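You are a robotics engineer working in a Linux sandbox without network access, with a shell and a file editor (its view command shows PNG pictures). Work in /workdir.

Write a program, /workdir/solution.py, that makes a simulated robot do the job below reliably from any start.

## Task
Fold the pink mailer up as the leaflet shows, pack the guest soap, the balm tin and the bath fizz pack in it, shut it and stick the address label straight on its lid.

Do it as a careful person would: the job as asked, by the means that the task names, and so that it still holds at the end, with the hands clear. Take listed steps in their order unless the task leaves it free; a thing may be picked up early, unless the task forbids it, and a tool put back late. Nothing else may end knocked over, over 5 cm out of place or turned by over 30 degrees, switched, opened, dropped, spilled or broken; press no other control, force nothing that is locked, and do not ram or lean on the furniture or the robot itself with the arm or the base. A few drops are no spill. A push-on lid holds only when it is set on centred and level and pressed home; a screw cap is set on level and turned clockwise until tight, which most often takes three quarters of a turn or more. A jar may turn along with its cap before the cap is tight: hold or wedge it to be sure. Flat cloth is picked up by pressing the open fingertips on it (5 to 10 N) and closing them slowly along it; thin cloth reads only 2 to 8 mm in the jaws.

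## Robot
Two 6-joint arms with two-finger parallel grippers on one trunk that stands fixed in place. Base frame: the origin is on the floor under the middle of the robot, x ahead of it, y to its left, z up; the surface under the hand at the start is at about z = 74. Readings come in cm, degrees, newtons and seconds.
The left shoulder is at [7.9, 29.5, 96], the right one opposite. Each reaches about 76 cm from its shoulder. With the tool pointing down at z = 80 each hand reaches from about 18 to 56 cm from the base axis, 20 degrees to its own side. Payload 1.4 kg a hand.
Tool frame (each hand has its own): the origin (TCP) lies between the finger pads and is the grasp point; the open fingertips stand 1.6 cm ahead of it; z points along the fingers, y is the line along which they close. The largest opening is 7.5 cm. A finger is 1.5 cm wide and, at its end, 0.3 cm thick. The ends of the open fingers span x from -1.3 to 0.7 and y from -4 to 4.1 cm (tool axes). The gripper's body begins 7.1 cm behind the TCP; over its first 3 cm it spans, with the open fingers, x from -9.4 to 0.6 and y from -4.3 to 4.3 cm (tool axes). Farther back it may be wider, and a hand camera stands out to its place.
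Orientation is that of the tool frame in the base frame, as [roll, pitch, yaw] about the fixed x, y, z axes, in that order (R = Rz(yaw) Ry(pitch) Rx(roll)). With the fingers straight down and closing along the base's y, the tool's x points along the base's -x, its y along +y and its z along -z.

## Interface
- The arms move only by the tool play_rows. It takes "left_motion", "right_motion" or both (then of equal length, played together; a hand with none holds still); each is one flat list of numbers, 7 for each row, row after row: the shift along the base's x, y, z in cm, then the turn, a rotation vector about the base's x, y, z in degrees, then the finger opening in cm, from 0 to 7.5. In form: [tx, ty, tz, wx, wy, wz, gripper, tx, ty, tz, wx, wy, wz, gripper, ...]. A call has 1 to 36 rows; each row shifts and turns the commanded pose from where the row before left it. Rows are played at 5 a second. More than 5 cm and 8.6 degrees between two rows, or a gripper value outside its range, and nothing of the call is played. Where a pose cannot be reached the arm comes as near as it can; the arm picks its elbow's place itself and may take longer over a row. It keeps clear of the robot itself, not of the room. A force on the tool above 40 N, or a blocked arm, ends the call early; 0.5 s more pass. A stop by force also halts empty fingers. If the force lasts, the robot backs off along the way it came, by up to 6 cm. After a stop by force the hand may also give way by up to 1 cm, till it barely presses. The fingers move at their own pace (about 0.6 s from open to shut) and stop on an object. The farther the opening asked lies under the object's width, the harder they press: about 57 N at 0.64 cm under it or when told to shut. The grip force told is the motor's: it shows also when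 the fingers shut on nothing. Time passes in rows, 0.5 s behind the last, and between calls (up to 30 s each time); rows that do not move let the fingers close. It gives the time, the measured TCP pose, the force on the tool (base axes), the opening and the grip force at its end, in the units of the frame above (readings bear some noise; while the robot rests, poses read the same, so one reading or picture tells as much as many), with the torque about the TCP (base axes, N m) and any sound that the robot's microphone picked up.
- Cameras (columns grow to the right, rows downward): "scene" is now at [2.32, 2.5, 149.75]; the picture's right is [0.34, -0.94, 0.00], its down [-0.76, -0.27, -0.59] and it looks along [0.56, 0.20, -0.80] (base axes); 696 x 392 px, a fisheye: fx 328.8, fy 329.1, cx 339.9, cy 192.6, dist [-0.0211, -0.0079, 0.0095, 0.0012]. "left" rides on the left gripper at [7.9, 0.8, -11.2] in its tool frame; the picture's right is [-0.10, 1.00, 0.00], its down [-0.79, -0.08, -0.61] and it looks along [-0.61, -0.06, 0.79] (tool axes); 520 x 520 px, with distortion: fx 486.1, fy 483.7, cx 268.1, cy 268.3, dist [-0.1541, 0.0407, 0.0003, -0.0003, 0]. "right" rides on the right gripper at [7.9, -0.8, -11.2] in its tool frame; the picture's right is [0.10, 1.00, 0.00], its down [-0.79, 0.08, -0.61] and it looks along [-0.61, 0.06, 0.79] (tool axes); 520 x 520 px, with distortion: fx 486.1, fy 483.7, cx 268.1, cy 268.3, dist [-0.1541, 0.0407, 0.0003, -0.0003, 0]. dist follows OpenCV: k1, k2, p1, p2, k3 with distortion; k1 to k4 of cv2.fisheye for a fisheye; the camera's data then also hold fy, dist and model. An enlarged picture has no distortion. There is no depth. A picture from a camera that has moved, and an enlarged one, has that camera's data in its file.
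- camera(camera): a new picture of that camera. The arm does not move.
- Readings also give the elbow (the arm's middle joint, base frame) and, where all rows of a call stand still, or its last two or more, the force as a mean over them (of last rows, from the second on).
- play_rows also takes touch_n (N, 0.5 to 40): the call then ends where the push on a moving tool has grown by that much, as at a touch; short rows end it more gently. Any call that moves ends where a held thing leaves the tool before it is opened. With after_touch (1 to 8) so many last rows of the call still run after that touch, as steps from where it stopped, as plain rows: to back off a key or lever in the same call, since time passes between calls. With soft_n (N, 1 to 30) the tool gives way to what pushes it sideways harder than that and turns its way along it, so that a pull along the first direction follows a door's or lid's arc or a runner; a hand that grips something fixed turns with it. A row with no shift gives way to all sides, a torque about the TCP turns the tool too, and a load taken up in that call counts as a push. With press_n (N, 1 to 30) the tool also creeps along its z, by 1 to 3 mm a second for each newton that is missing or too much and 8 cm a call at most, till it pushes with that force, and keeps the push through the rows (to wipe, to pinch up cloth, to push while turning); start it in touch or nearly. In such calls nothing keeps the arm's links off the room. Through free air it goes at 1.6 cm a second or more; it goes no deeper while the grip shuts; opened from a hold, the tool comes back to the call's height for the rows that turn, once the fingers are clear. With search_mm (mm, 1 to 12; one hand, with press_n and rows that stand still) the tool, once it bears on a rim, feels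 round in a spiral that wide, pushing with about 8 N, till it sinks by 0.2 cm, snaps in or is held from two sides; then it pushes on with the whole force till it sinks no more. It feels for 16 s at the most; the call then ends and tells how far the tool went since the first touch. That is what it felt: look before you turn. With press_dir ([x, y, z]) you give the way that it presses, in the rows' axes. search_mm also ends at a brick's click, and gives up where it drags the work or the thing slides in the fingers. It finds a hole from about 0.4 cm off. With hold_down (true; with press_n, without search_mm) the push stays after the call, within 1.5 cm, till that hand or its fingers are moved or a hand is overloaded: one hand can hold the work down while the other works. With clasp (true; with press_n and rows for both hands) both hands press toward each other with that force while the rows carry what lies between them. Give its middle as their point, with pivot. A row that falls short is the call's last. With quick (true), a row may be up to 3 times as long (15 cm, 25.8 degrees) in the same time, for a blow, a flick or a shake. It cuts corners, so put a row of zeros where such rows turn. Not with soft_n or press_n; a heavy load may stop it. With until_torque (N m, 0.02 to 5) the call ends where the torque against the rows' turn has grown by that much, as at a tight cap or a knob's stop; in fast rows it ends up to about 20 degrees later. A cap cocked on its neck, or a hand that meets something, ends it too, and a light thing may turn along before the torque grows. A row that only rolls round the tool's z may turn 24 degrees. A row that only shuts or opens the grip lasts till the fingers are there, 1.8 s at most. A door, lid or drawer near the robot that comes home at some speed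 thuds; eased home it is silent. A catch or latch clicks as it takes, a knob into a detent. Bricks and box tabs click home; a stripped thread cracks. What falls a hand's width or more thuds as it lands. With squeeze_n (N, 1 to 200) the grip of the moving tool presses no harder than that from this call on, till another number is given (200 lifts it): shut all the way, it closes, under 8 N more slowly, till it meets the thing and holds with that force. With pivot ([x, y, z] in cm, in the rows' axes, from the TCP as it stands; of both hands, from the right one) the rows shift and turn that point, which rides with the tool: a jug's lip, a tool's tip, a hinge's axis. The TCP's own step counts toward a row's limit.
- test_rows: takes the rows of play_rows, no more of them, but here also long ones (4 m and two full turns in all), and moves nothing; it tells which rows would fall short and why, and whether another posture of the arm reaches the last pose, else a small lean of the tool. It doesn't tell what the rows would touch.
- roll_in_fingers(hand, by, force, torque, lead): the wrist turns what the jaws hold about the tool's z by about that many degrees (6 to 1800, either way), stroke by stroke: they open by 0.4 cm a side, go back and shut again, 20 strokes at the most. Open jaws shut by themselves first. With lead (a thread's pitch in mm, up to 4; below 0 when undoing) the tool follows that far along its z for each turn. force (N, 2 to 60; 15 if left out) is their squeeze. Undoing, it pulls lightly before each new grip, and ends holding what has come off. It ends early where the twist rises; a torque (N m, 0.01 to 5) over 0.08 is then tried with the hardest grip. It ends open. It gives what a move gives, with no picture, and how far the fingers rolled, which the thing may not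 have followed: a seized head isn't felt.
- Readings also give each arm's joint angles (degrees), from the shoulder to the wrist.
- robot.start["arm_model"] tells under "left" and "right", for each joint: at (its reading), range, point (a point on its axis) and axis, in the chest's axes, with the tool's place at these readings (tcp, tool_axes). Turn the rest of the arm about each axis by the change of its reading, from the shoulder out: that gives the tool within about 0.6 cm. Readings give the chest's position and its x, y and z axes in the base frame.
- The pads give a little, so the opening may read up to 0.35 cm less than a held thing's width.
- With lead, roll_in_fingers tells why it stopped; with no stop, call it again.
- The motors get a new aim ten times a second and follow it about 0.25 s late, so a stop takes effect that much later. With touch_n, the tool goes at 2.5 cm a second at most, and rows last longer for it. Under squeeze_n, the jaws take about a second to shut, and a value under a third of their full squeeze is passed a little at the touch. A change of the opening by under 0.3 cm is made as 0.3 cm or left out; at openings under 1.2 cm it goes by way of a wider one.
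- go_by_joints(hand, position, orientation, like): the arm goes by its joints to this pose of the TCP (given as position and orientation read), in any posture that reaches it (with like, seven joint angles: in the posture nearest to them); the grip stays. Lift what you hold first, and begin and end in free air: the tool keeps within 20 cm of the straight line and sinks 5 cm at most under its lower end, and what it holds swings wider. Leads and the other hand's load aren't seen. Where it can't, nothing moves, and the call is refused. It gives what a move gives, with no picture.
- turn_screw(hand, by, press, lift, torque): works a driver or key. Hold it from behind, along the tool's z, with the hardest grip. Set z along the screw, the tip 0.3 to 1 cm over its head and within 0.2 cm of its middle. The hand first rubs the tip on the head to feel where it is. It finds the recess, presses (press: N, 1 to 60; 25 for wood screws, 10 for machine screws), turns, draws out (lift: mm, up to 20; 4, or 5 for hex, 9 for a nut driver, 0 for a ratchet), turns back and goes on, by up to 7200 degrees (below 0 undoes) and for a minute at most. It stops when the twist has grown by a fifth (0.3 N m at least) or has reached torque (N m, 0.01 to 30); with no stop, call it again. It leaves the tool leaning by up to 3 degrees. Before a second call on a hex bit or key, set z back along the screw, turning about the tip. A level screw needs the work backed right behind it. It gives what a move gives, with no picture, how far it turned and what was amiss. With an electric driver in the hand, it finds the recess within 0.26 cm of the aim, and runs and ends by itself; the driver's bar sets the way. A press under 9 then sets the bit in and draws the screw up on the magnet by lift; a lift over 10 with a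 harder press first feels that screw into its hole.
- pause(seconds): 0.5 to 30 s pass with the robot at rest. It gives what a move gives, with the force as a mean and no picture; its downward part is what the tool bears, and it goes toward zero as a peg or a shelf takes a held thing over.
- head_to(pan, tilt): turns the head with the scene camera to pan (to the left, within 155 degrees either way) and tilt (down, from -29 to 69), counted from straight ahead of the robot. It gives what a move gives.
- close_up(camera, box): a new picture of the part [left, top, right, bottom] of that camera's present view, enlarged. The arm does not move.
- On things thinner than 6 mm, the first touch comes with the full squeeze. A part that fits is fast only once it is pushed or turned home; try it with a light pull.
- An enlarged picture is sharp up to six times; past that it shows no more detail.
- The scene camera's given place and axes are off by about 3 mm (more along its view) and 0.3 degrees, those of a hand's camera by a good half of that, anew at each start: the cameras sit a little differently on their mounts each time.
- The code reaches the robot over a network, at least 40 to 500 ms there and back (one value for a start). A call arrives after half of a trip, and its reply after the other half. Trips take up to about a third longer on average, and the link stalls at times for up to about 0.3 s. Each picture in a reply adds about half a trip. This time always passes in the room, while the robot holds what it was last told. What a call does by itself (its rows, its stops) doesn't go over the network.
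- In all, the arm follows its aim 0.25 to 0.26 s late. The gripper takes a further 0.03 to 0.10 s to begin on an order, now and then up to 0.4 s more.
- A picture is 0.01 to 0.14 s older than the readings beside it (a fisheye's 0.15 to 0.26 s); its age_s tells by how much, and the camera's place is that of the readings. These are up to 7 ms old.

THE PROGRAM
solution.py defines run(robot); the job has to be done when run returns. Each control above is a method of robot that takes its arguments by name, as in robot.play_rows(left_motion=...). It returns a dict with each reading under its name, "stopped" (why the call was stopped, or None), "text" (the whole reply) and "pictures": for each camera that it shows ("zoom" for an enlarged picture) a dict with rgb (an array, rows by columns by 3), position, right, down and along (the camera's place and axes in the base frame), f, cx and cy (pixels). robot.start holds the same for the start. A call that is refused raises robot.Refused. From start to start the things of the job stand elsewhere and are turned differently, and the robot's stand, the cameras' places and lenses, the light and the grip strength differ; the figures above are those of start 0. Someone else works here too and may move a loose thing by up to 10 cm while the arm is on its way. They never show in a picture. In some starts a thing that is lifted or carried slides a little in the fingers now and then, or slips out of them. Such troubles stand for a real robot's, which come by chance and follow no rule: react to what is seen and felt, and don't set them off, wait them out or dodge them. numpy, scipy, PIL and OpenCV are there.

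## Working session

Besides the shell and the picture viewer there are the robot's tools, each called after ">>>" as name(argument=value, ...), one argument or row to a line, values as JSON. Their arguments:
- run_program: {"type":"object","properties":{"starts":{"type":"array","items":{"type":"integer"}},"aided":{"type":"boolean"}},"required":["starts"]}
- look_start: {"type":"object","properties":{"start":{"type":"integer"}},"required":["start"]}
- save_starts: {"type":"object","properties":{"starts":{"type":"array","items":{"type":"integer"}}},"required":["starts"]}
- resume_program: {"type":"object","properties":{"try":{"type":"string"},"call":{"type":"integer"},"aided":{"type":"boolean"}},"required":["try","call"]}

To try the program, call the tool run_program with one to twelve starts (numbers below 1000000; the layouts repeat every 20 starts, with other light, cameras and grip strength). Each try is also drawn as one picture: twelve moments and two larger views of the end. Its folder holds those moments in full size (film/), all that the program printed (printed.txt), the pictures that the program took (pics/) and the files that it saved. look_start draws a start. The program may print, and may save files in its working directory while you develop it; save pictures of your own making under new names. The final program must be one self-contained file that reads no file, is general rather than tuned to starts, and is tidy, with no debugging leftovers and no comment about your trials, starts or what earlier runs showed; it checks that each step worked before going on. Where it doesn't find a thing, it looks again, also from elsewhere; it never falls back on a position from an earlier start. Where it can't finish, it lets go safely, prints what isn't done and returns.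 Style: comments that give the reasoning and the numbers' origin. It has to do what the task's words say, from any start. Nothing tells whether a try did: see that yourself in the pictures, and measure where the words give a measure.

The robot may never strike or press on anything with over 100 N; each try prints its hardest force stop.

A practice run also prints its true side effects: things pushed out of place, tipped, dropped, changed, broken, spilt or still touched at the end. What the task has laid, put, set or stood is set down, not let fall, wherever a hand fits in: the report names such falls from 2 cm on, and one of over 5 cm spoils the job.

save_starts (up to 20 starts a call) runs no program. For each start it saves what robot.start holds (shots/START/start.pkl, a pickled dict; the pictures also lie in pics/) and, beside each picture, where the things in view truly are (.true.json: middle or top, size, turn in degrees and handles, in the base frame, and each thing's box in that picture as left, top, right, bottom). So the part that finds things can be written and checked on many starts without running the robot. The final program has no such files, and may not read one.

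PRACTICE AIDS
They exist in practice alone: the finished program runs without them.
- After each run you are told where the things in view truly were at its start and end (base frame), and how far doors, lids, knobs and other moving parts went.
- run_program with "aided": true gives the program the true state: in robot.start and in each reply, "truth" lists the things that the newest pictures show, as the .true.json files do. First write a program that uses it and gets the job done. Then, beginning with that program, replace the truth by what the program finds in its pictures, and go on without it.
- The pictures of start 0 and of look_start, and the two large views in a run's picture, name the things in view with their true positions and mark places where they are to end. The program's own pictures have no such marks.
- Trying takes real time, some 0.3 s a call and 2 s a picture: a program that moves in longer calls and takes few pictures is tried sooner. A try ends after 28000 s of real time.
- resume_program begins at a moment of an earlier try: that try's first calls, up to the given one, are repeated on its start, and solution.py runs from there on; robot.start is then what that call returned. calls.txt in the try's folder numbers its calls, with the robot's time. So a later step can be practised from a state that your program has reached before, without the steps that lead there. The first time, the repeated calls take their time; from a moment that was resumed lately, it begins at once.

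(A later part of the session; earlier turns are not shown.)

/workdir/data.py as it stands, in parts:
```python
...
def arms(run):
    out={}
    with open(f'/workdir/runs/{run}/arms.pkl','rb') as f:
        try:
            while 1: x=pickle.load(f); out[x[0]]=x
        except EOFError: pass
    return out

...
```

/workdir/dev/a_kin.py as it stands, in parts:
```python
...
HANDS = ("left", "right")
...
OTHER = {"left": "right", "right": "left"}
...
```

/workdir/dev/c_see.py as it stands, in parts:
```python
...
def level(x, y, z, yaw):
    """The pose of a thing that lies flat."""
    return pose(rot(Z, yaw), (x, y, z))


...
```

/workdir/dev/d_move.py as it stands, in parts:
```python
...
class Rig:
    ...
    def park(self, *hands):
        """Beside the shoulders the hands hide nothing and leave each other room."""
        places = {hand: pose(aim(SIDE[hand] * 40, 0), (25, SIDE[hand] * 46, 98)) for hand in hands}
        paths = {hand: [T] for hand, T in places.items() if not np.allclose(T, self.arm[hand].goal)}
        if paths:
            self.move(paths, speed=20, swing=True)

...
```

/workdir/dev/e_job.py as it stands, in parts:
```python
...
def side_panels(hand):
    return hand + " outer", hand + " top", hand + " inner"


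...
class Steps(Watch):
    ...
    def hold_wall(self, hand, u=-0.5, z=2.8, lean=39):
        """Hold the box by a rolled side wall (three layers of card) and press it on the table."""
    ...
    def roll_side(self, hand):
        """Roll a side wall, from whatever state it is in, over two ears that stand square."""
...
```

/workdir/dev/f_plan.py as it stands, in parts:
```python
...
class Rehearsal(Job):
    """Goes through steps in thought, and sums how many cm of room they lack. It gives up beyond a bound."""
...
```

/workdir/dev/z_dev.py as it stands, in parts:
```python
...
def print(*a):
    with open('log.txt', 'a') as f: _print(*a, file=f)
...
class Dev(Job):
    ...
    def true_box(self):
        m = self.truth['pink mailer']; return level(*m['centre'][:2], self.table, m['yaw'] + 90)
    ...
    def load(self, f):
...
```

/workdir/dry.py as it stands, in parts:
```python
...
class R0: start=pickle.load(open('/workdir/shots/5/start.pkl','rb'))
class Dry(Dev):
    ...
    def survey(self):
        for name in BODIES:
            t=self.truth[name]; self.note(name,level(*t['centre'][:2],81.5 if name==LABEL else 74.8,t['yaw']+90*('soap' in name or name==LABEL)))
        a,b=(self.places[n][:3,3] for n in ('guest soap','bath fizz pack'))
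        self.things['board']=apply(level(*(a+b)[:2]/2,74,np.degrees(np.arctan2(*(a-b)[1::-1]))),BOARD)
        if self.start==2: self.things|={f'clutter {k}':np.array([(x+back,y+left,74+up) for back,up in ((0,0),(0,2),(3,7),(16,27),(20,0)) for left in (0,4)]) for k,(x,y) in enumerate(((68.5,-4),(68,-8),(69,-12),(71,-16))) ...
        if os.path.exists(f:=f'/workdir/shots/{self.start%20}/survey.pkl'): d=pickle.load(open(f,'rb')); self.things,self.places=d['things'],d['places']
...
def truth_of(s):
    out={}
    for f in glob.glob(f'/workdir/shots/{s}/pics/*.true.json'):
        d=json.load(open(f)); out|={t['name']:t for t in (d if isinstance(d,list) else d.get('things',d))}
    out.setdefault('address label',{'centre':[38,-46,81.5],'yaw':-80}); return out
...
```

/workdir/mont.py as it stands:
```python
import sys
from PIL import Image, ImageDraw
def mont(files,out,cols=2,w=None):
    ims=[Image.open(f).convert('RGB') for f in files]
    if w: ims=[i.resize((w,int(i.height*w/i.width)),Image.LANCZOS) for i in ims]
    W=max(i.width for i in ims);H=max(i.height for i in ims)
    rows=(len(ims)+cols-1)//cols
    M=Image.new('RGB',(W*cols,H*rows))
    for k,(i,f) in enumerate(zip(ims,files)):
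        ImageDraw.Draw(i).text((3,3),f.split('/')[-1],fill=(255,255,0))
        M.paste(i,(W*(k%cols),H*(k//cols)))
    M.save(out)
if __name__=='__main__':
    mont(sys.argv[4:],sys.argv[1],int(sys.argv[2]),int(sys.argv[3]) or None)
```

View /tmp/m.png

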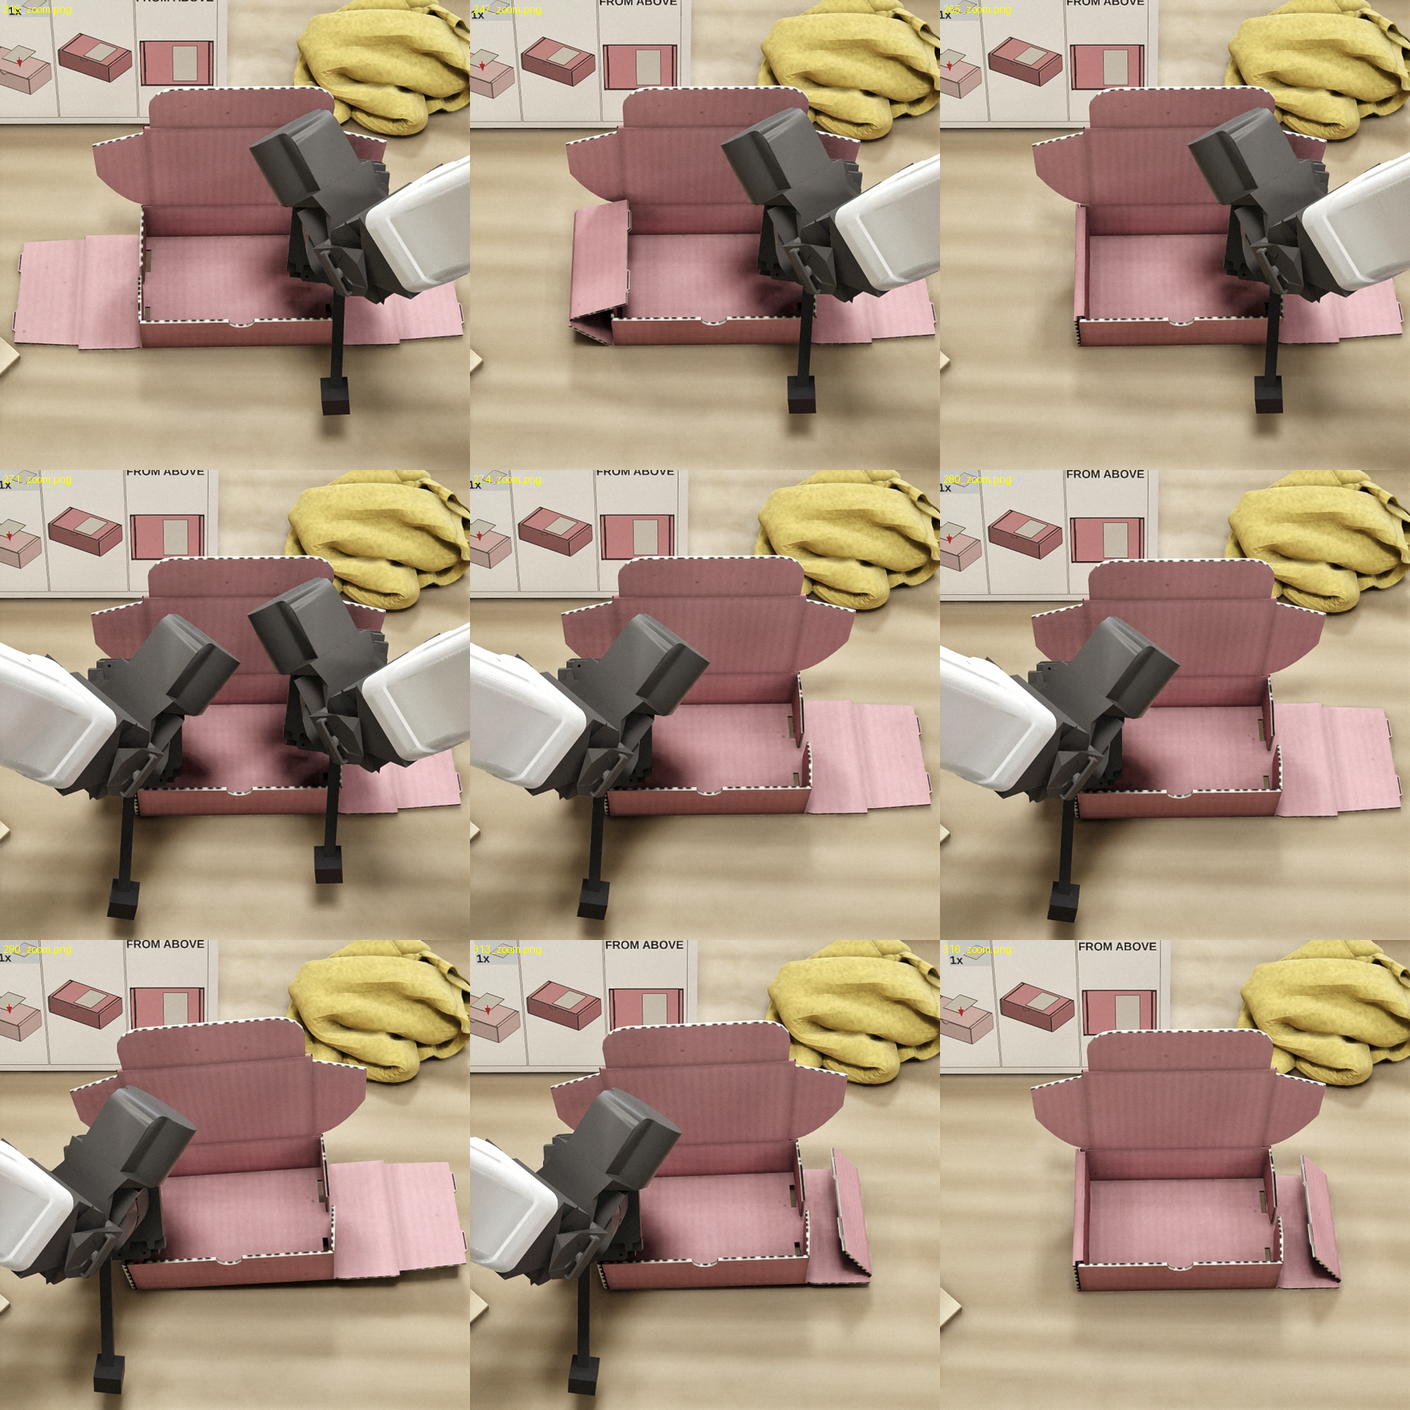

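```bash
cd /workdir && cat > solution.py <<'EOF'
def run(robot):
    print(robot.start['text'][:1100])
    robot.camera(camera='scene'); robot.camera(camera='right')
    robot.close_up(camera='scene', box=[330, 120, 520, 310])
    raise SystemError('probe only')
EOF
```

```text
(no output)
```

>>> resume_program(
  try="124_start47",
  call=235,
  aided=true,
)

```text
start 47: the program crashed; ended at 501 s after 3 calls; force stops 1, the hardest at 72 N; side effects: gift box left side is still touched; gift box left inner is still touched; gift label feed is still touched; picture: runs/128_start47/film.png
truly, at the start (base frame, cm): pink mailer middle [26.9, -9.9, 74.1], turned -97.0 degrees; guest soap middle [41.9, 34.3, 75.9], turned 140.0 degrees; pink mailer inside top [27.3, -10.0, 74.3], turned -97.0 degrees; balm tin middle [36.9, 28.3, 75.8], turned 140.0 degrees; bath fizz pack middle [31.9, 22.3, 76.0], turned 140.0 degrees; address label middle [35.5, -37.8, 81.5], turned -72.0 degrees; pink mailer back wall middle [35.1, -10.9, 74.1], turned to -0.0 degrees (shut 90.0, open 0.0); pink mailer right back ear middle [33.7, -21.8, 74.1], turned to 0.0 degrees (shut 90.0, open 0.0); pink mailer right outer wall middle [25.5, -21.3, 74.1], turned to -0.0 degrees (shut 90.0, open 0.0); pink mailer lid middle [43.2, -11.9, 74.1], turned to -0.0 degrees (shut 90.0, open 0.0); pink mailer front wall middle [18.7, -8.9, 74.1], turned to 0.0 degrees (shut 90.0, open 0.0); pink mailer left back ear middle [36.3, 0.0, 74.1], turned to 0.0 degrees (shut 90.0, open 0.0); pink mailer left outer wall middle [28.3, 1.5, 74.1], turned to -0.0 degrees (shut 90.0, open 0.0); pink mailer right wall top middle [25.1, -24.3, 74.1], turned to 0.0 degrees (shut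 90.0, open 0.0); pink mailer right lid wing middle [42.2, -21.5, 74.1], turned to 0.0 degrees (shut 90.0, open 0.0); pink mailer right front ear middle [17.5, -19.8, 74.1], turned to -0.0 degrees (shut 90.0, open 0.0)
truly, at the end (base frame, cm): pink mailer middle [41.1, -3.7, 74.1], turned -89.0 degrees; guest soap middle [41.9, 34.5, 75.9], turned 139.0 degrees; pink mailer inside top [41.5, -3.7, 74.3], turned -89.0 degrees; balm tin middle [36.7, 28.6, 75.8], turned 139.0 degrees; bath fizz pack middle [31.6, 22.7, 76.0], turned 139.0 degrees; address label middle [35.5, -37.8, 81.5], turned -72.0 degrees; pink mailer left outer wall middle [41.0, 5.1, 76.8], turned to 90.1 degrees (shut 90.0, open 0.0); pink mailer left inner wall middle [41.0, 4.5, 77.0], turned to 100.0 degrees (shut 90.0, open 0.0); pink mailer left wall top middle [41.0, 4.8, 79.5], turned to 80.5 degrees (shut 90.0, open 0.0); pink mailer left back ear middle [44.2, 4.9, 76.7], turned to 89.6 degrees (shut 90.0, open 0.0); pink mailer right inner wall middle [41.3, -21.1, 74.3], turned to 0.1 degrees (shut 90.0, open 0.0); pink mailer right wall top middle [41.3, -18.2, 74.2], turned to -0.0 degrees (shut 90.0, open 0.0); pink mailer front wall middle [35.4, -3.8, 76.8], turned to 89.2 degrees (shut 90.0, open 0.0); label feeder middle [39.1, -36.6, 77.7], turned -72.0 degrees; pink mailer back wall middle [46.8, -3.6, 76.8], turned to 89.4 degrees (shut 90.0, open 0.0); pink mailer left lid wing middle [46.8, 6.0, 85.1], turned to 0.0 degrees (shut 90.0, open 0.0)
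truly, parts that move: pink mailer back wall turns from 90 (shut) to 0 (open) degrees: -0 at the start, -0 to 89.5 on the way, 89.4 at the end; pink mailer right back ear turns from 90 (shut) to 0 (open) degrees: 0 at the start, 0 to 172 on the way, 88.8 at the end; pink mailer right outer wall turns from 90 (shut) to 0 (open) degrees: -0 at the start, -0 to 6.5 on the way, 0.7 at the end; pink mailer lid turns from 90 (shut) to 0 (open) degrees: -0 at the start, -1.3 to 6.7 on the way, -1.2 at the end; pink mailer front wall turns from 90 (shut) to 0 (open) degrees: 0 at the start, 0 to 151.3 on the way, 89.2 at the end; pink mailer left back ear turns from 90 (shut) to 0 (open) degrees: 0 at the start, 0 to 172 on the way, 89.6 at the end; pink mailer left outer wall turns from 90 (shut) to 0 (open) degrees: -0 at the start, -1.1 to 90.5 on the way, 90.1 at the end; pink mailer right wall top turns from 90 (shut) to 0 (open) degrees: 0 at the start, -0.1 to 0 on the way, -0 at the end
time: 500.8
left_position: [39.77, 4.59, 76.52]
left_orientation: [179.6, 38.6, -179.7]
left_wrist_force: [-0.5, 1.5, 2.5]
left_wrist_torque: [-0.08, -0.04, 0.01]
left_width: 0.86
left_gripper_force: 51.9
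left_joint angles: [43.7, 34.4, 0.0, 118.5, -2.6, 116.0, 37.1]
left_elbow: [18.21, 18.29, 117.81]
right_position: [40.66, -25.91, 77.78]
right_orientation: [150.1, 30.7, 163.8]
right_wrist_force: [-0.5, 0.4, -1.5]
right_wrist_torque: [0.12, -0.13, 0.03]
right_width: 0.0
right_gripper_force: 0.0
right_joint angles: [-5.7, 22.7, 0.0, 141.1, -19.1, 65.9, 10.0]
right_elbow: [18.09, -31.22, 120.39]
right joints allow a turn about the tool's z of: [110.0, -130.0]
chest position: [-0.01, 0.02, 96.01]
chest axes: [[1.0, 0.0, 0.0001], [0.0, 1.0, 0.0], [-0.0001, 0.0, 1.0]]
head pan, tilt: [0.0, 58.0]
stops so far: 1, the hardest at 72 N
stopped in row 18 (right hand): the force on the tool passed its limit at 72 N (the readings are from after the stop); the commanded pose is now the measured one
Traceback (most recent call last):
  File "solution.py", line 5, in run
    raise SystemError('probe only')
SystemError: probe only
```

```bash
cd /workdir && cp solution_clean_1.py solution.py; cat D dry.py; sed -n 12,35p dev/f_plan.py; DBG=1 ./D ALL 7 2>&1 | cut -c1-330; cd runs/128_start47/pics; ls; python3 /workdir/mont.py /tmp/m.png 2 600 $(ls *zoom.png | tail -1) $(ls *right.png | tail -1)
```

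```text
#!/bin/bash
# D "stages" starts... : planner choices
cd /workdir; export OMP_NUM_THREADS=1; st="$1"; shift
echo "$@" | tr ' ' '\n' | xargs -P2 -I{} sh -c "python3 dry.py '$st' {} 2>&1 | grep -E 'best|route|FAILED|Error|could not' | tr -d \"\\n'\" | sed -E 's/np.int64//g; s/([0-9]\\.[0-9])[0-9]+/\\1/g; s/ +/ /g; s/^/{}:/; s/$/\n/'"
"""dry.py "stages" [x y yaw ...] : reach and clearances without the simulator"""
import sys,glob
src=''.join(open(f).read() for f in sorted(glob.glob('/workdir/dev/[a-z]_*.py'))+['/workdir/dev/exp.py'])
exec(src)
print=_print
class R0: start=pickle.load(open('/workdir/shots/5/start.pkl','rb'))
class Dry(Dev):
    dry=True
    def call(self,name,**kw):
        self.ncall+=1; self.clicks+=1
        if name=='play_rows': self.t+=.7+len(kw.get('left_motion',kw.get('right_motion')))/35
        for a in self.arm.values(): a.q_read=a.q; a.width=6.7 if a.grip==0 and a.push[2]<-10 else a.grip
        return {'stopped':None,'text':''}
    def snap(self,*a,**k): pass
    def expect(self,*a): pass
    def is_shut(self): return self.angles["lid"]>83
    def look(self,*a,**k): return 0
    def find(self,name): return self.places[name]
    def seen_at(self,hand,name,expected): return expected
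    def grasp(self,hand,what,a,b,**k): self.go(hand,a)
    def survey(self):
        for name in BODIES:
            t=self.truth[name]; self.note(name,level(*t['centre'][:2],81.5 if name==LABEL else 74.8,t['yaw']+90*('soap' in name or name==LABEL)))
        a,b=(self.places[n][:3,3] for n in ('guest soap','bath fizz pack'))
        self.things['board']=apply(level(*(a+b)[:2]/2,74,np.degrees(np.arctan2(*(a-b)[1::-1]))),BOARD)
        if self.start==2: self.things|={f'clutter {k}':np.array([(x+back,y+left,74+up) for back,up in ((0,0),(0,2),(3,7),(16,27),(20,0)) for left in (0,4)]) for k,(x,y) in enumerate(((68.5,-4),(68,-8),(69,-12),(71,-16)))}
        if os.path.exists(f:=f'/workdir/shots/{self.start%20}/survey.pkl'): d=pickle.load(open(f,'rb')); self.things,self.places=d['things'],d['places']
    def labelled(self): self.nl=getattr(self,"nl",0)+1; return self.nl>1
    def zoom(self,*a): pass
    def find_clutter(self):
        self.nf=getattr(self,'nf',0)+1; self.allc=getattr(self,"allc",dict(self.things))
        self.things={k:b for k,b in self.things.items() if k[0]!="c"}|{k:b+X*(-3.5 if self.nf==1 else 3)*(-20<b[0,1]<4) for k,b in self.allc.items() if k[0]=="c"}
    def overview(self,*a): pass
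    def show(self,*a,**k): pass
def truth_of(s):
    out={}
    for f in glob.glob(f'/workdir/shots/{s}/pics/*.true.json'):
        d=json.load(open(f)); out|={t['name']:t for t in (d if isinstance(d,list) else d.get('things',d))}
    out.setdefault('address label',{'centre':[38,-46,81.5],'yaw':-80}); return out
ALL="survey back_ears front walls pack_all wings lid label"
def dry(stages,start,quiet=False):
    j=Dry(R0); j.park(*HANDS); j.truth=truth_of(start); j.box=j.true_box(); j.start=start; stages=stages.replace('ALL',ALL)
    if CK: j.load('/workdir/runs/'+CK)
    j.worst.clear(); out=[]
    for st in stages.split():
        name,*args=st.split(':'); j.stage=st
        try: globals()[name](j,*args) if name.startswith('x_') else getattr(j,name)(*args)
        except Failed as e: out.append(f'{st} FAILED {e}'); break
        out.append(f'{st} t={j.t:.0f} '+' '.join(f'{k}={v[0]}{v[1]}@{v[2]}' for k,v in j.worst.items() if v[0]<{'joint':10,'cmd hands':2,'hands':2.5,'table':2,'card':1,'stuff':2}.get(k,4.5))); j.worst.clear()
    print(start,'\n   '.join(out[-1:] if quiet else out))
CK=None
if __name__=='__main__':
    if sys.argv[-1].endswith('.pkl'): CK=sys.argv.pop()
    for k in sys.argv[2:] or [11]: dry(sys.argv[1],int(k),len(sys.argv)>3)
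    asked for lie some degrees under those at which well-bent creases rest."""

    def best(self, options, trial):
        """The option, of (cost, option) pairs, with which a trial has reach and room at the least cost."""
        least, chosen = np.inf, None
        for cost, option in sorted(options, key=lambda pair: pair[0]):
            if cost >= least:
                break
            rehearsal = Rehearsal(self, least - cost)
            try:
                trial(rehearsal, option)
                least, chosen = cost + rehearsal.trouble, option
                shown = rehearsal.lacks  #dev
                if cost in (0, .5) and least > cost + .5: print('   nominal', self.stage, round(cost, 1), {k: round(float(v), 1) for k, v in shown.items() if v > 0})  #dev
            except NoRoom:
                pass
        if chosen is None:
            raise Failed("there is no way to reach it")
        if least > .9: print('   best', self.stage, round(least, 1), [(*c[:2, 3].round(1).tolist(), round(yaw_of(c))) if np.shape(c) == (4, 4) else c[:, 2].round(1).tolist() if np.shape(c) == (3, 3) else c for c in chosen], {k: round(float(v), 1) for k, v in shown.items() if v > 0})  #dev
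        return chosen

    def site(self, x, y, work, hands=(None,)):
        """The place nearest to (x, y), and the hand, that suit work(job, place, hand). The present place is preferred."""
        def trial(job, option):
7: best back_ears 1.5 [(32.0, -6.0, 0), None] {} best front 2.2 [(40.0, -6.0, -10), left] {} best front 2.4 [(40.0, -6.0, -10), left] {clutter:park: 0.2} best front 1.4 [(40.0, -6.0, -10), left] {} best front 1.4 [(40.0, -6.0, -10), right] {} best front 1.4 [(40.0, -6.0, -10), left] {} best walls 2.0 [(43.0, 0.0, -10), right] {b
277_scene.json
277_scene.png
278_right.json
278_right.png
279_zoom.json
279_zoom.png
```

View /tmp/m.png

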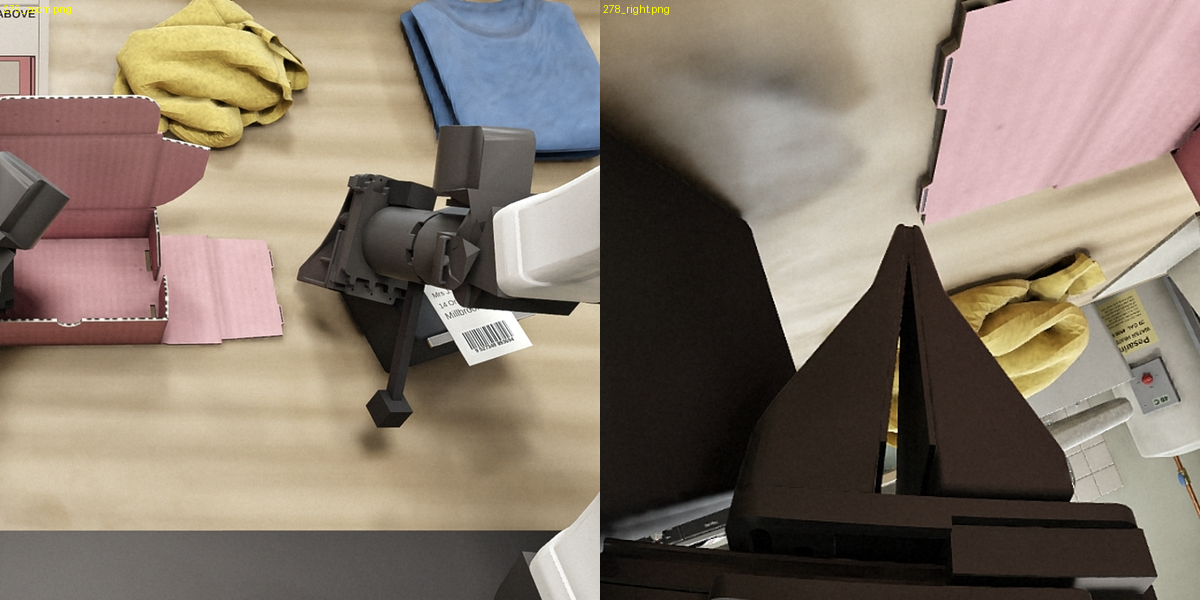

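```bash
cd /workdir
grep -H -i "mishap" runs/1[01]*/printed.txt runs/12[0-3]*/printed.txt | grep -i "pack\|label" | cut -c1-190; ls runs/120_start31; cat S; cat build.sh; sed -n 1,128p dev/z_dev.py | cut -c1-220
```

```text
arms.pkl
calls.txt
ck_back_ears.pkl
ck_front.pkl
ck_label.pkl
ck_lid.pkl
ck_pack_all.pkl
ck_prepare.pkl
ck_walls.pkl
ck_wings.pkl
ck_x_v.pkl
film
film.png
log.txt
pics
printed.txt
seen.pkl
solution.py
truths.jsonl
#!/usr/bin/env python3
# S run-prefix : events of a batch; angles at the ends of stages
import sys,re,glob
for d in sorted(glob.glob(f'/workdir/runs/{sys.argv[1]}*')):
    old={}; new={}; out=['#### '+d.split('/')[-1]]
    for l in open(d+'/log.txt'):
        l=l.strip()
        if re.match(r'\d+ @',l): new={k:int(v) for k,v in re.findall(r'(\w+)[=~](-?\d+)',l)}; n=l.split()[0]
        elif re.match(r'\d+ [lr]\[|(left|right) True|nominal|best|confirm|== x_|.*heard: click, click',l): pass
        elif l.startswith('=='):
            out.append(f"<{l.split()[1]} {l.split()[4]} "+' '.join(f'{k}{v}' for k,v in new.items() if abs(v-old.get(k,0))>4 and k[-1] not in 'oit')+'>'); old=new
        else: out.append('\n  '+re.sub(r'[~^]{4,} ?|np.int64| \(the readings.*','',l)[:170]+'\n')
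    print(' '.join(out).replace('\n \n','\n').replace(' >','>'))
#!/bin/bash
# build.sh "stage stage ..." [run/ck_x.pkl]
cd /workdir
cat dev/[a-z]_*.py dev/exp.py > solution.py
echo "STAGES='$1'.replace('ALL','back_ears front walls pack_all wings lid label').split(); RESUME='$2'" >> solution.py
python3 -c "import solution" && [ -n "$2" ] && python3 -c "import pickle;print('resume at call',pickle.load(open('runs/$2','rb'))['ncall'])"
true


import pickle, os, time, json, copy
np.set_printoptions(precision=2, suppress=True, linewidth=220)
_print = print; DEBUG = os.environ.get('DBG')
def print(*a):
    with open('log.txt', 'a') as f: _print(*a, file=f)
SHORT = {'front wall': 'F', 'back wall': 'B', 'lid': 'Lid', 'left outer wall': 'Lo', 'left wall top': 'Lt', 'left inner wall': 'Li', 'right outer wall': 'Ro', 'right wall top': 'Rt', 'right inner wall': 'Ri',
         'left front ear': 'LFe', 'left back ear': 'LBe', 'right front ear': 'RFe', 'right back ear': 'RBe', 'left lid wing': 'Lw', 'right lid wing': 'Rw'}
KNOWN = ('stops so far', 'time', 'left_', 'right_', 'chest', 'head', 'right joints', 'left joints', 'taken')
STUFF=[np.array([(x,y,z) for x,y in((27,-30),(38,-25),(62,-25),(62,-55),(27,-55)) for z in(74,81.5)]), block((28,66),(23,52),(74,77.2))]
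gaps=lambda a,b: Fences(b).gaps(a)
def pname(n): return n[12:].replace(' wall', '').replace('lid wing', 'wing').replace(' flap', '')
JOB = [None]
def record(kind, view, **d):
    j = JOB[0]
    if j is None: return
    jpg = cv2.imencode('.jpg', view.rgb.astype(np.uint8)[..., ::-1], [cv2.IMWRITE_JPEG_QUALITY, 96, cv2.IMWRITE_JPEG_SAMPLING_FACTOR, cv2.IMWRITE_JPEG_SAMPLING_FACTOR_444])[1]
    with open('seen.pkl', 'ab') as f: pickle.dump(d | dict(kind=kind, n=j.ncall, stage=j.stage, jpg=jpg, view={k: v for k, v in view.__dict__.items() if k != 'rgb'}, truth=j.truth, box=j.box, angles=dict(j.angles), loose
_init, _match = Likeness.__init__, match_thing
def _rec_init(self, view, wood, hiding): record('look', view, wood=wood, hiding=hiding); _init(self, view, wood, hiding)
Likeness.__init__ = _rec_init
def match_thing(view, wood, name, guess, *a, **k):
    r = _match(view, wood, name, guess, *a, **k); record('thing', view, wood=wood, name=name, guess=guess, a=a, k=k, result=r); return r
class Dev(Job):
    ncall = 0; truth = {}; verbose = False; t = 0
    def call(self, name, **kw):
        r = Job.call(self, name, **kw)
        self.last = {k: v for k, v in r.items() if 'gripper' in k} or getattr(self, 'last', {}); self.ncall += 1; self.t = r.get('time', self.t)
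        if r.get('truth'): self.truth = self.truth | {t['name']: t | {'at': self.ncall} for t in r['truth']}
        extra = [l for l in r['text'].split('\n') if not l.startswith(KNOWN) and 'of its own' not in l]
        if extra: print('   !!', self.ncall, extra)
        if name in ('close_up', 'camera'):
            with open('truths.jsonl', 'a') as f: f.write(json.dumps([self.ncall, sorted(os.listdir('pics'))[-1], r.get('truth')]) + '\n')
        if name == 'play_rows':
            with open('arms.pkl', 'ab') as f: pickle.dump((self.ncall, {h: dict(a.__dict__) for h, a in self.arm.items()}, getattr(self, 'box', None), {k: v for k, v in self.__dict__.items() if k in ('angles', 'holder', 
            moved = [h for h in HANDS if h + '_motion' in kw]
            if self.verbose == 'own': self.call('camera', camera=moved[0])
            if self.verbose == 'other': self.call('camera', camera=OTHER[moved[0]])
            if self.verbose == 'zoom': self.zoom(apply(self.arm[moved[0]].now, TIP), 12)
            if self.verbose: self.show(moved)
        return r
    worst = {}
    def dev_check(self, hands):
        P = {h: arm_parts(h, a.q, a.grip) for h, a in self.arm.items()}
        def note(k, g):
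            if g.min() < self.worst.get(k, (99,))[0]: self.worst[k] = (round(float(g.min()), 1), [int(i) for i in np.unravel_index(g.argmin(), g.shape)], self.ncall + 1)
        note('hands', gaps(P['left'], P['right']))
        C = {h: arm_parts(h, ik(h, hands[h][1] if h in hands else a.sent)[0], a.grip) for h, a in self.arm.items()}
        note('cmd hands', gaps(C['left'], C['right']))
        for h in hands:
            q = self.arm[h].q
            note('cmd trunk', gaps(C[h], TRUNK)[:, 0])
            note('trunk', gaps(P[h], TRUNK)[:, 0]); note('table', np.array([p[:, 2].min() - 74 + 9 * (k < 4) for k, p in enumerate(P[h])]))
            if self.box is not None: note('card', gaps(P[h], list(panel_bodies(self.box, self.angles).values())) + 9 * (np.arange(len(P[h])) < 2)[:, None])
            note('stuff', gaps(P[h], list(self.things.values()) or TRUNK))
            note('joint', np.minimum(q - LOW, HIGH - q))
    def show(self, hands=(), tag=''):
        s = f'{self.ncall} {tag}'
        for h in hands:
            a = self.arm[h]; Bi = inv(self.box)
            P = TIP + a.push[3:]; p = apply(Bi @ a.now, P)
            s += f' {h[0]}{p.round(1)} e{(p - apply(Bi @ a.goal, P)).round(1)} r{(self.box[:3, :3].T @ between(a.goal, a.now)[3:]).round().astype(int)} f{(self.box[:3, :3].T @ a.load()).round(1)} w{a.width:.1f}/{self.las
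        m = self.truth.get('pink mailer'); b = ''
        if m: b += f" box{apply(inv(self.box), m['centre']).round(1)} {m['yaw'] + 90 - yaw_of(self.box):.0f}/{m['tilt']}"
        b += ' ' + ' '.join(f"{SHORT.get(n[12:], n[12:])}{'=' if t.get('at') == self.ncall else '~'}{t['now']:.0f}" for n, t in sorted(self.truth.items()) if abs(t.get('now', 0)) > 2.5)
        t = self.truth.get('address label')
        if t and t['at'] == self.ncall and t['centre'][2] != 81.5: b += f" label{t['centre']} {t['yaw'] + 90}/{t['tilt']} {t['foot_top_z']}"
        for n in GIFTS:
            t = self.truth.get(n); p = t and apply(inv(self.true_box()), t['centre'])
            if t and t['at'] == self.ncall and (abs(p[1]) < 9 or p[2] > 3) and not self.angles['left wing'] > 9: b += f" {n.split()[1]}{p.round(1)}/{t['tilt']}"
        if tag or b != getattr(self, 'shown', ''): s += b
        self.shown = b
        print(' '.join(s.split()))
    def true_box(self):
        m = self.truth['pink mailer']; return level(*m['centre'][:2], self.table, m['yaw'] + 90)
    def look(self, *loose, **k):
        self.loose = loose; far = Job.look(self, *loose, **k)
        if 'pink mailer' in self.truth:
            e = between(self.true_box(), self.box)[[0, 1, 5]]; self.e0 = getattr(self, 'e0', e)
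            bad = [f"{k}:{t['now']:.0f}>{self.angles[k]:.0f}" for n, t in self.truth.items() if (k := pname(n)) in PANELS and t['at'] == self.ncall and abs(t['now'] - self.angles[k]) > (5 if k in loose else 14)]
            if bad or np.linalg.norm((e - self.e0) / (1, 1, 4)) > .55: print('   SEE', self.ncall, (e - self.e0).round(1), *bad)
            self.show(tag='@ ' + sorted(os.listdir('pics'))[-1][:3])
        else: print(self.ncall, '@', sorted(os.listdir('pics'))[-1][:3], f'box{self.box[:2, 3].round(1)} {yaw_of(self.box):.0f}', *(f"{''.join(w[0] for w in k.title().split())}={self.angles[k]:.0f}" for k in PANELS if se
        return far
    def seen_at(self, hand, name, expected):
        T = Job.seen_at(self, hand, name, expected); print('   confirm', self.ncall, name.split()[1], T if T is None else between(expected, T)[[0, 1, 2, 5]].round(1)); return T
    def snap(self, tag='', radius=19):
        self.zoom(apply(self.box, (2, 0, 4)), radius); self.show(tag='@' + tag + ' ' + sorted(os.listdir('pics'))[-1][:3])
    def save(self, tag):
        pickle.dump({k: v for k, v in self.__dict__.items() if k not in ('robot', 'arm', 'scene')} | {'_arm': {h: a.__dict__ for h, a in self.arm.items()}, '_scene': self.scene.__dict__}, open(f'ck_{tag}.pkl', 'wb'))
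        print(f'== {tag} done: call {self.ncall} t {self.t}'); self.worst.clear()
    def load(self, f):
        d = pickle.load(open(f, 'rb'))
        for h, a in d.pop('_arm').items(): self.arm[h].__dict__.update(a); self.arm[h].push = np.r_[self.arm[h].push, 0, 0, 0][:6]
        self.scene = View.__new__(View); self.scene.__dict__.update(d.pop('_scene'))
        self.__dict__.update(d)
        if hasattr(self.arm['left'], 'give'):
            from types import SimpleNamespace as NS
            c = pickle.load(open('/workdir/cal.pkl', 'rb'))[int(re.search(r'start(\d+)', f)[1])]
            for a in self.arm.values(): del a.give
            D = self.adjust(c['blank'], NS(**c['above'], view=NS(T=c['above']['T'])), [(self.arm[h], q, w, o, NS(**s)) for h, q, w, o, s in c['sights']]) @ inv(c['blank'])
            self.box = D @ self.box; self.places = {k: D @ T for k, T in self.places.items()}; self.__dict__.pop('e0', 0)
            for h, a in self.arm.items(): a.q = ik(h, a.now)[0]

def run(robot):
    j = JOB[0] = Dev(robot)
    if RESUME: j.load('/workdir/runs/' + RESUME)
    try:
        for st in STAGES:
            name, *args = st.split(':'); j.stage = st
            globals()[name](j, *args) if name.startswith('x_') else getattr(j, name)(*args)
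            j.save(st.replace(':', '_'))
    except Exception:
        import traceback; L = traceback.format_exc().splitlines(); print(L[-1], *[l.split()[-1] for l in L if l.startswith('  File')][1:])
        j.snap('fail')
    robot.head_to(pan=150, tilt=0)

VS = {}
def V(value, lo, hi):
    import sys; f = sys._getframe(1)
    return VS.setdefault((f.f_code.co_name, f.f_lineno, f.f_lasti), [value, lo, hi])[0]

def _load(self):
    lag = ik(self.hand, self.sent)[0] - self.q_read - self.bias - self.friction * self.way
    J = jacobian(self.hand, self.q_read, TIP + self.push[3:])[:3].T
    return np.linalg.lstsq(J / (STIFFNESS * self.friction)[:, None], lag / self.friction, rcond=None)[0]
Arm.load = _load
```

```bash
cd /workdir && grep -H -i "mishap\|held thing" runs/1[01]*/log.txt runs/12[0-3]*/log.txt | grep -i "pack\|label\|moved\|held thing" | cut -c1-200; grep -H "confirm" runs/120_start3[1-5]/log.txt | cut -c6-100 | head -40
```

```text
runs/101_start17/log.txt:   !! 199 ['stopped in row 1 (right hand): the held thing left the tool; the commanded pose is now the measured one']
runs/101_start17/log.txt:   !! 286 ['stopped in row 2 (right hand): the held thing left the tool; the commanded pose is now the measured one']
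runs/105_start9/log.txt:   !! 193 ['stopped in row 3 (left hand): the held thing left the tool; the commanded pose is now the measured one']
runs/107_start14/log.txt:   !! 320 ['stopped in row 1 (left hand): the held thing left the tool; the commanded pose is now the measured one']
runs/113_start1/log.txt:   !! 377 ['stopped in row 8 (left hand): the held thing left the tool; the commanded pose is now the measured one']
runs/113_start13/log.txt:Mishap while trying to pack the balm tin: the balm tin is not where it should be.
runs/113_start13/log.txt:   !! 351 ['stopped in row 1 (left hand): the held thing left the tool; the commanded pose is now the measured one']
runs/113_start3/log.txt:   !! 273 ['stopped in row 1 (left hand): the held thing left the tool; the commanded pose is now the measured one']
runs/113_start3/log.txt:Mishap while trying to pack the guest soap: a move ended early: stopped in row 1 (left hand): the held thing left the tool; the commanded pose is now the measured one.
runs/113_start6/log.txt:Mishap while trying to lay the mailer out: the mailer has been moved.
runs/113_start6/log.txt:Mishap while trying to lay the mailer out: the mailer has been moved.
runs/113_start6/log.txt:Mishap while trying to lay the mailer out: the mailer has been moved.
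runs/113_start6/log.txt:Mishap while trying to lay the mailer out: the mailer has been moved.
runs/113_start6/log.txt:Mishap while trying to lay the mailer out: the mailer has been moved.
runs/113_start6/log.txt:Mishap while trying to lay the mailer out: the mailer has been moved.
runs/113_start6/log.txt:Mishap while trying to lay the mailer out: the mailer has been moved.
runs/113_start6/log.txt:Mishap while trying to lay the mailer out: the mailer has been moved.
runs/113_start6/log.txt:Mishap while trying to lay the mailer out: the mailer has been moved.
runs/113_start6/log.txt:Mishap while trying to lay the mailer out: the mailer has been moved.
runs/113_start6/log.txt:Mishap while trying to lay the mailer out: the mailer has been moved.
runs/113_start6/log.txt:Mishap while trying to lay the mailer out: the mailer has been moved.
runs/113_start6/log.txt:Mishap while trying to lay the mailer out: the mailer has been moved.
runs/113_start6/log.txt:Mishap while trying to lay the mailer out: the mailer has been moved.
runs/113_start6/log.txt:Mishap while trying to lay the mailer out: the mailer has been moved.
runs/113_start6/log.txt:Mishap while trying to lay the mailer out: the mailer has been moved.
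runs/113_start6/log.txt:Mishap while trying to lay the mailer out: the mailer has been moved.
runs/113_start6/log.txt:Mishap while trying to lay the mailer out: the mailer has been moved.
runs/113_start6/log.txt:Mishap while trying to lay the mailer out: the mailer has been moved.
runs/113_start6/log.txt:Mishap while trying to lay the mailer out: the mailer has been moved.
runs/113_start6/log.txt:Mishap while trying to lay the mailer out: the mailer has been moved.
runs/113_start6/log.txt:Mishap while trying to lay the mailer out: the mailer has been moved.
runs/113_start6/log.txt:Mishap while trying to lay the mailer out: the mailer has been moved.
runs/113_start6/log.txt:Mishap while trying to lay the mailer out: the mailer has been moved.
runs/113_start6/log.txt:Mishap while trying to lay the mailer out: the mailer has been moved.
runs/113_start6/log.txt:Mishap while trying to lay the mailer out: the mailer has been moved.
runs/113_start6/log.txt:Mishap while trying to lay the mailer out: the mailer has been moved.
runs/113_start8/log.txt:Mishap while trying to shut the lid: the mailer has been moved.
runs/113_start8/log.txt:Mishap while trying to stick the label on: there is no way to reach it.
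runs/113_start8/log.txt:Mishap while trying to stick the label on: there is no way to reach it.
runs/113_start8/log.txt:Mishap while trying to stick the label on: there is no way to reach it.
runs/114_start26/log.txt:   !! 351 ['stopped in row 1 (left hand): the held thing left the tool; the commanded pose is now the measured one']
runs/114_start26/log.txt:Mishap while trying to pack the balm tin: a move ended early: stopped in row 1 (left hand): the held thing left the tool; the commanded pose is now the measured one.
runs/114_start26/log.txt:Mishap while trying to stick the label on: the address label is not to be seen.
runs/114_start26/log.txt:Mishap while trying to stick the label on: the address label is not to be seen.
runs/114_start28/log.txt:   !! 357 ['stopped in row 8 (left hand): the held thing left the tool; the commanded pose is now the measured one']
runs/114_start30/log.txt:   !! 358 ['stopped in row 1 (right hand): the held thing left the tool; the commanded pose is now the measured one']
runs/119_start26/log.txt:Mishap while trying to stick the label on: the right hand cannot reach [43.6  2.  86.6].
runs/119_start26/log.txt:Mishap while trying to stick the label on: a move ended early: the arm would meet the other arm.
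runs/119_start38/log.txt:   !! 301 ['stopped in row 1 (left hand): the held thing left the tool; the commanded pose is now the measured one']
runs/119_start38/log.txt:Mishap while trying to pack the guest soap: a move ended early: stopped in row 1 (left hand): the held thing left the tool; the commanded pose is now the measured one.
runs/120_start23/log.txt:   !! 295 ['heard: click, click', 'stopped in row 3 (right hand): the held thing left the tool; the commanded pose is now the measured one']
runs/120_start33/log.txt:   !! 252 ['stopped in row 1 (left hand): the held thing left the tool; the commanded pose is now the measured one']
120_start31/log.txt:   confirm 231 soap [ 0.3 -0.4 -0.1  3. ]
120_start31/log.txt:   confirm 238 soap [ 0.3  0.  -0.  -1. ]
120_start31/log.txt:   confirm 246 fizz [-0.1  0.2 -0.2  0. ]
120_start31/log.txt:   confirm 253 fizz [ 0.2 -0.  -0.2  0. ]
120_start31/log.txt:   confirm 261 tin [-0.2  0.2 -0.   0. ]
120_start31/log.txt:   confirm 268 tin [-0.  -0.1  0.2  0. ]
120_start31/log.txt:   confirm 349 label None
120_start31/log.txt:   confirm 358 label [ 0.9  0.7 -0.3  0. ]
120_start31/log.txt:   confirm 368 label [-0.5 -0.5  0.   0. ]
120_start31/log.txt:   confirm 374 label [-0.5 -0.5  0.  -1. ]
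120_start33/log.txt:   confirm 268 soap [ 0.7  0.2 -0.3 -2. ]
120_start33/log.txt:   confirm 275 soap [ 0.1 -0.   0.1 -1. ]
120_start33/log.txt:   confirm 283 fizz [ 0.3 -0.1 -0.1  0. ]
120_start33/log.txt:   confirm 290 fizz [ 0.3 -0.1 -0.1  0. ]
120_start33/log.txt:   confirm 298 tin [0.2 0.2 0.1 0. ]
120_start33/log.txt:   confirm 305 tin [0.  0.1 0.  0. ]
120_start33/log.txt:   confirm 386 label None
120_start33/log.txt:   confirm 395 label [-0.2  0.4  0.1  0. ]
120_start33/log.txt:   confirm 405 label [-0.  -0.3  0.   0. ]
120_start33/log.txt:   confirm 411 label [-0.  -0.3  0.   0. ]
120_start35/log.txt:   confirm 257 soap [  0.3   0.2  -0.1 -11. ]
120_start35/log.txt:   confirm 264 soap [0.2 0.1 0.1 5. ]
120_start35/log.txt:   confirm 272 fizz [0.1 0.1 0.  0. ]
120_start35/log.txt:   confirm 279 fizz [ 0.3  0.  -0.1  0. ]
120_start35/log.txt:   confirm 287 tin [-0.   0.2  0.1  0. ]
120_start35/log.txt:   confirm 294 tin [ 0.1 -0.  -0.   0. ]
120_start35/log.txt:   confirm 373 label None
120_start35/log.txt:   confirm 382 label [ 0.2  0.3 -0.1  0. ]
120_start35/log.txt:   confirm 392 label [-0.2 -0.3  0.  -1. ]
120_start35/log.txt:   confirm 398 label [-0.2 -0.3  0.  -1. ]
```

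```bash
cd /workdir && cat > /tmp/dv.py <<'EOF'
import pickle,glob,numpy as np
for d in sorted(glob.glob('runs/119*')+glob.glob('runs/120*')):
    L=[];f=open(d+'/arms.pkl','rb')
    try:
        while 1: L.append(pickle.load(f))
    except EOFError: pass
    P=lambda B:np.array([B[0,3],B[1,3],np.degrees(np.arctan2(B[1,0],B[0,0]))])
    k=next((i for i,l in enumerate(L) if l[3]['angles']['back']==87),None)
    m=next((i for i,l in enumerate(L) if l[3]['angles']['back']==88.5),None)
    if k and m: print(d[5:],L[k][3]['holder'],P(L[k][2]).round(1),(P(L[k+1][2])-P(L[k][2])).round(1),(P(L[m+5][2])-P(L[k][2])).round(1))
EOF
python3 /tmp/dv.py; for s in $(seq 0 19); do echo -n "$s "; done | xargs ./D ALL > /tmp/before.txt; sort -n /tmp/before.txt | grep -o "^[0-9]*:\|best walls[^}]*}" | tr '\n' ' '
```

```text
119_start20 right [41.  0.  0.] [-0.5 -0.5  4. ] [-0.3 -1.4  4. ]
119_start22 left [41.  0.  0.] [-0.5  0.2 -1.8] [ 0.1  0.4 -1.8]
119_start24 left [41.  0.  0.] [-0.5  0.1  0. ] [0.4 0.7 1.2]
119_start26 left [43.  6.  0.] [-1.1  0.7 -9.2] [-1.   1.6 -6. ]
119_start30 left [41.  4.  0.] [ 0.  -0.1  0. ] [0.6 0.7 2.3]
119_start32 left [41. 10.  0.] [-0.3 -0.6 -3.7] [-0.   0.3 -3.2]
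119_start34 right [ 41. -10.   0.] [-0.1  0.1  2. ] [ 0.1 -0.8  2.5]
119_start35 left [41.  0.  0.] [-0.7 -0.4 -1. ] [ 0.   0.5 -2. ]
119_start36 left [41.  0.  0.] [-0.  -0.2  0.5] [0.5 0.5 0.5]
119_start38 right [ 43.  -6. -10.] [-2.1 -0.9 12.2] [-1.1 -1.5 10. ]
120_start21 left [41.  0.  0.] [-0.1  0.1  1. ] [2.1 1.2 2.5]
120_start23 left [41.  0.  0.] [-1.5 -0.3 -3.8] [ 0.2  0.3 -1.2]
120_start25 right [41. -2.  0.] [-0.5 -0.2  4. ] [-0.1 -1.1  4. ]
120_start31 left [41.  0.  0.] [ 0.1 -0.4  0.2] [0.5 0.3 1.5]
120_start33 left [41.  0.  0.] [-0.3 -0.3 -1.5] [0.4 0.4 0. ]
120_start35 left [41.  0.  0.] [-1.1 -0.2 -8. ] [-0.7  1.2 -8.2]
120_start37 left [41.  0.  0.] [-0.3  0.3  0.2] [0.4 1.1 1.5]
120_start38 right [ 43.  -6. -10.] [-1.6 -0.9 12.2] [-1.1 -1.5 12.2]
120_start39 right [41.  0.  0.] [-0.6 -0.5  5.5] [-0.3 -1.5  4.8]
0: 1: 2: 3: 4: 5: best walls 1.1 [(41.0, -2.0, 0), left] {board: 0.2} 6: best walls 1.7 [(43.0, 6.0, 0), left] {feeder: 0.0} 7: best walls 2.0 [(43.0, 0.0, -10), right] {bath: 0.2, board: 0.0} 8: best walls 1.8 [(41.0, 8.0, 0), left] {} 9: 10: best walls 1.2 [(41.0, 4.0, 0), left] {} 11: 12: best walls 2.2 [(41.0, 10.0, 0), left] {feeder: 0.0} 13: 14: best walls 2.4 [(41.0, -10.0, 0), right] {feeder: 0.1, board: 0.2} 15: 16: 17: 18: best walls 2.4 [(45.0, -6.0, -10), right] {} 19: 
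```

```bash
cd /workdir && cat > /tmp/g47.py <<'EOF'
import sys; sys.argv=['x']; sys.path.insert(0,'/workdir')
from dry import *
for s,(x,y,yaw),hand in ((7,(41.1,-3.7,1),'right'),(7,(41.1,-3,1),'left'),(7,(41.1,0,1),'right'),(18,(41.9,-7.5,2),'right'),(18,(41.4,-7,2),'left'),(14,(41,-10.8,2.5),'right'),(6,(42,6.7,-9),'right')):
    j=Dry(R0); j.park(*HANDS); j.truth=truth_of(s); j.box=j.true_box(); j.start=s; j.survey(); j.stage='x'
    j.box=level(x,y,74,yaw); j.angles.update({'back':88,'front':88}|{h+e:88 for h in HANDS for e in (' front ear',' back ear')}); j.angles.update(zip(side_panels(OTHER[hand]),(90,80,100)))
    r=Rehearsal(j,99); r.hold_wall(OTHER[hand]); r.roll_side(hand); print(s,hand,{k:round(float(v),1) for k,v in r.lacks.items() if v>0})
EOF
python3 /tmp/g47.py
```

```text
7 right {'feeder': 2.3}
7 left {'board': 3.3}
7 right {}
18 right {'feeder': 1.6}
18 left {'board': 0.7}
14 right {'feeder': 1.0}
6 right {}
```

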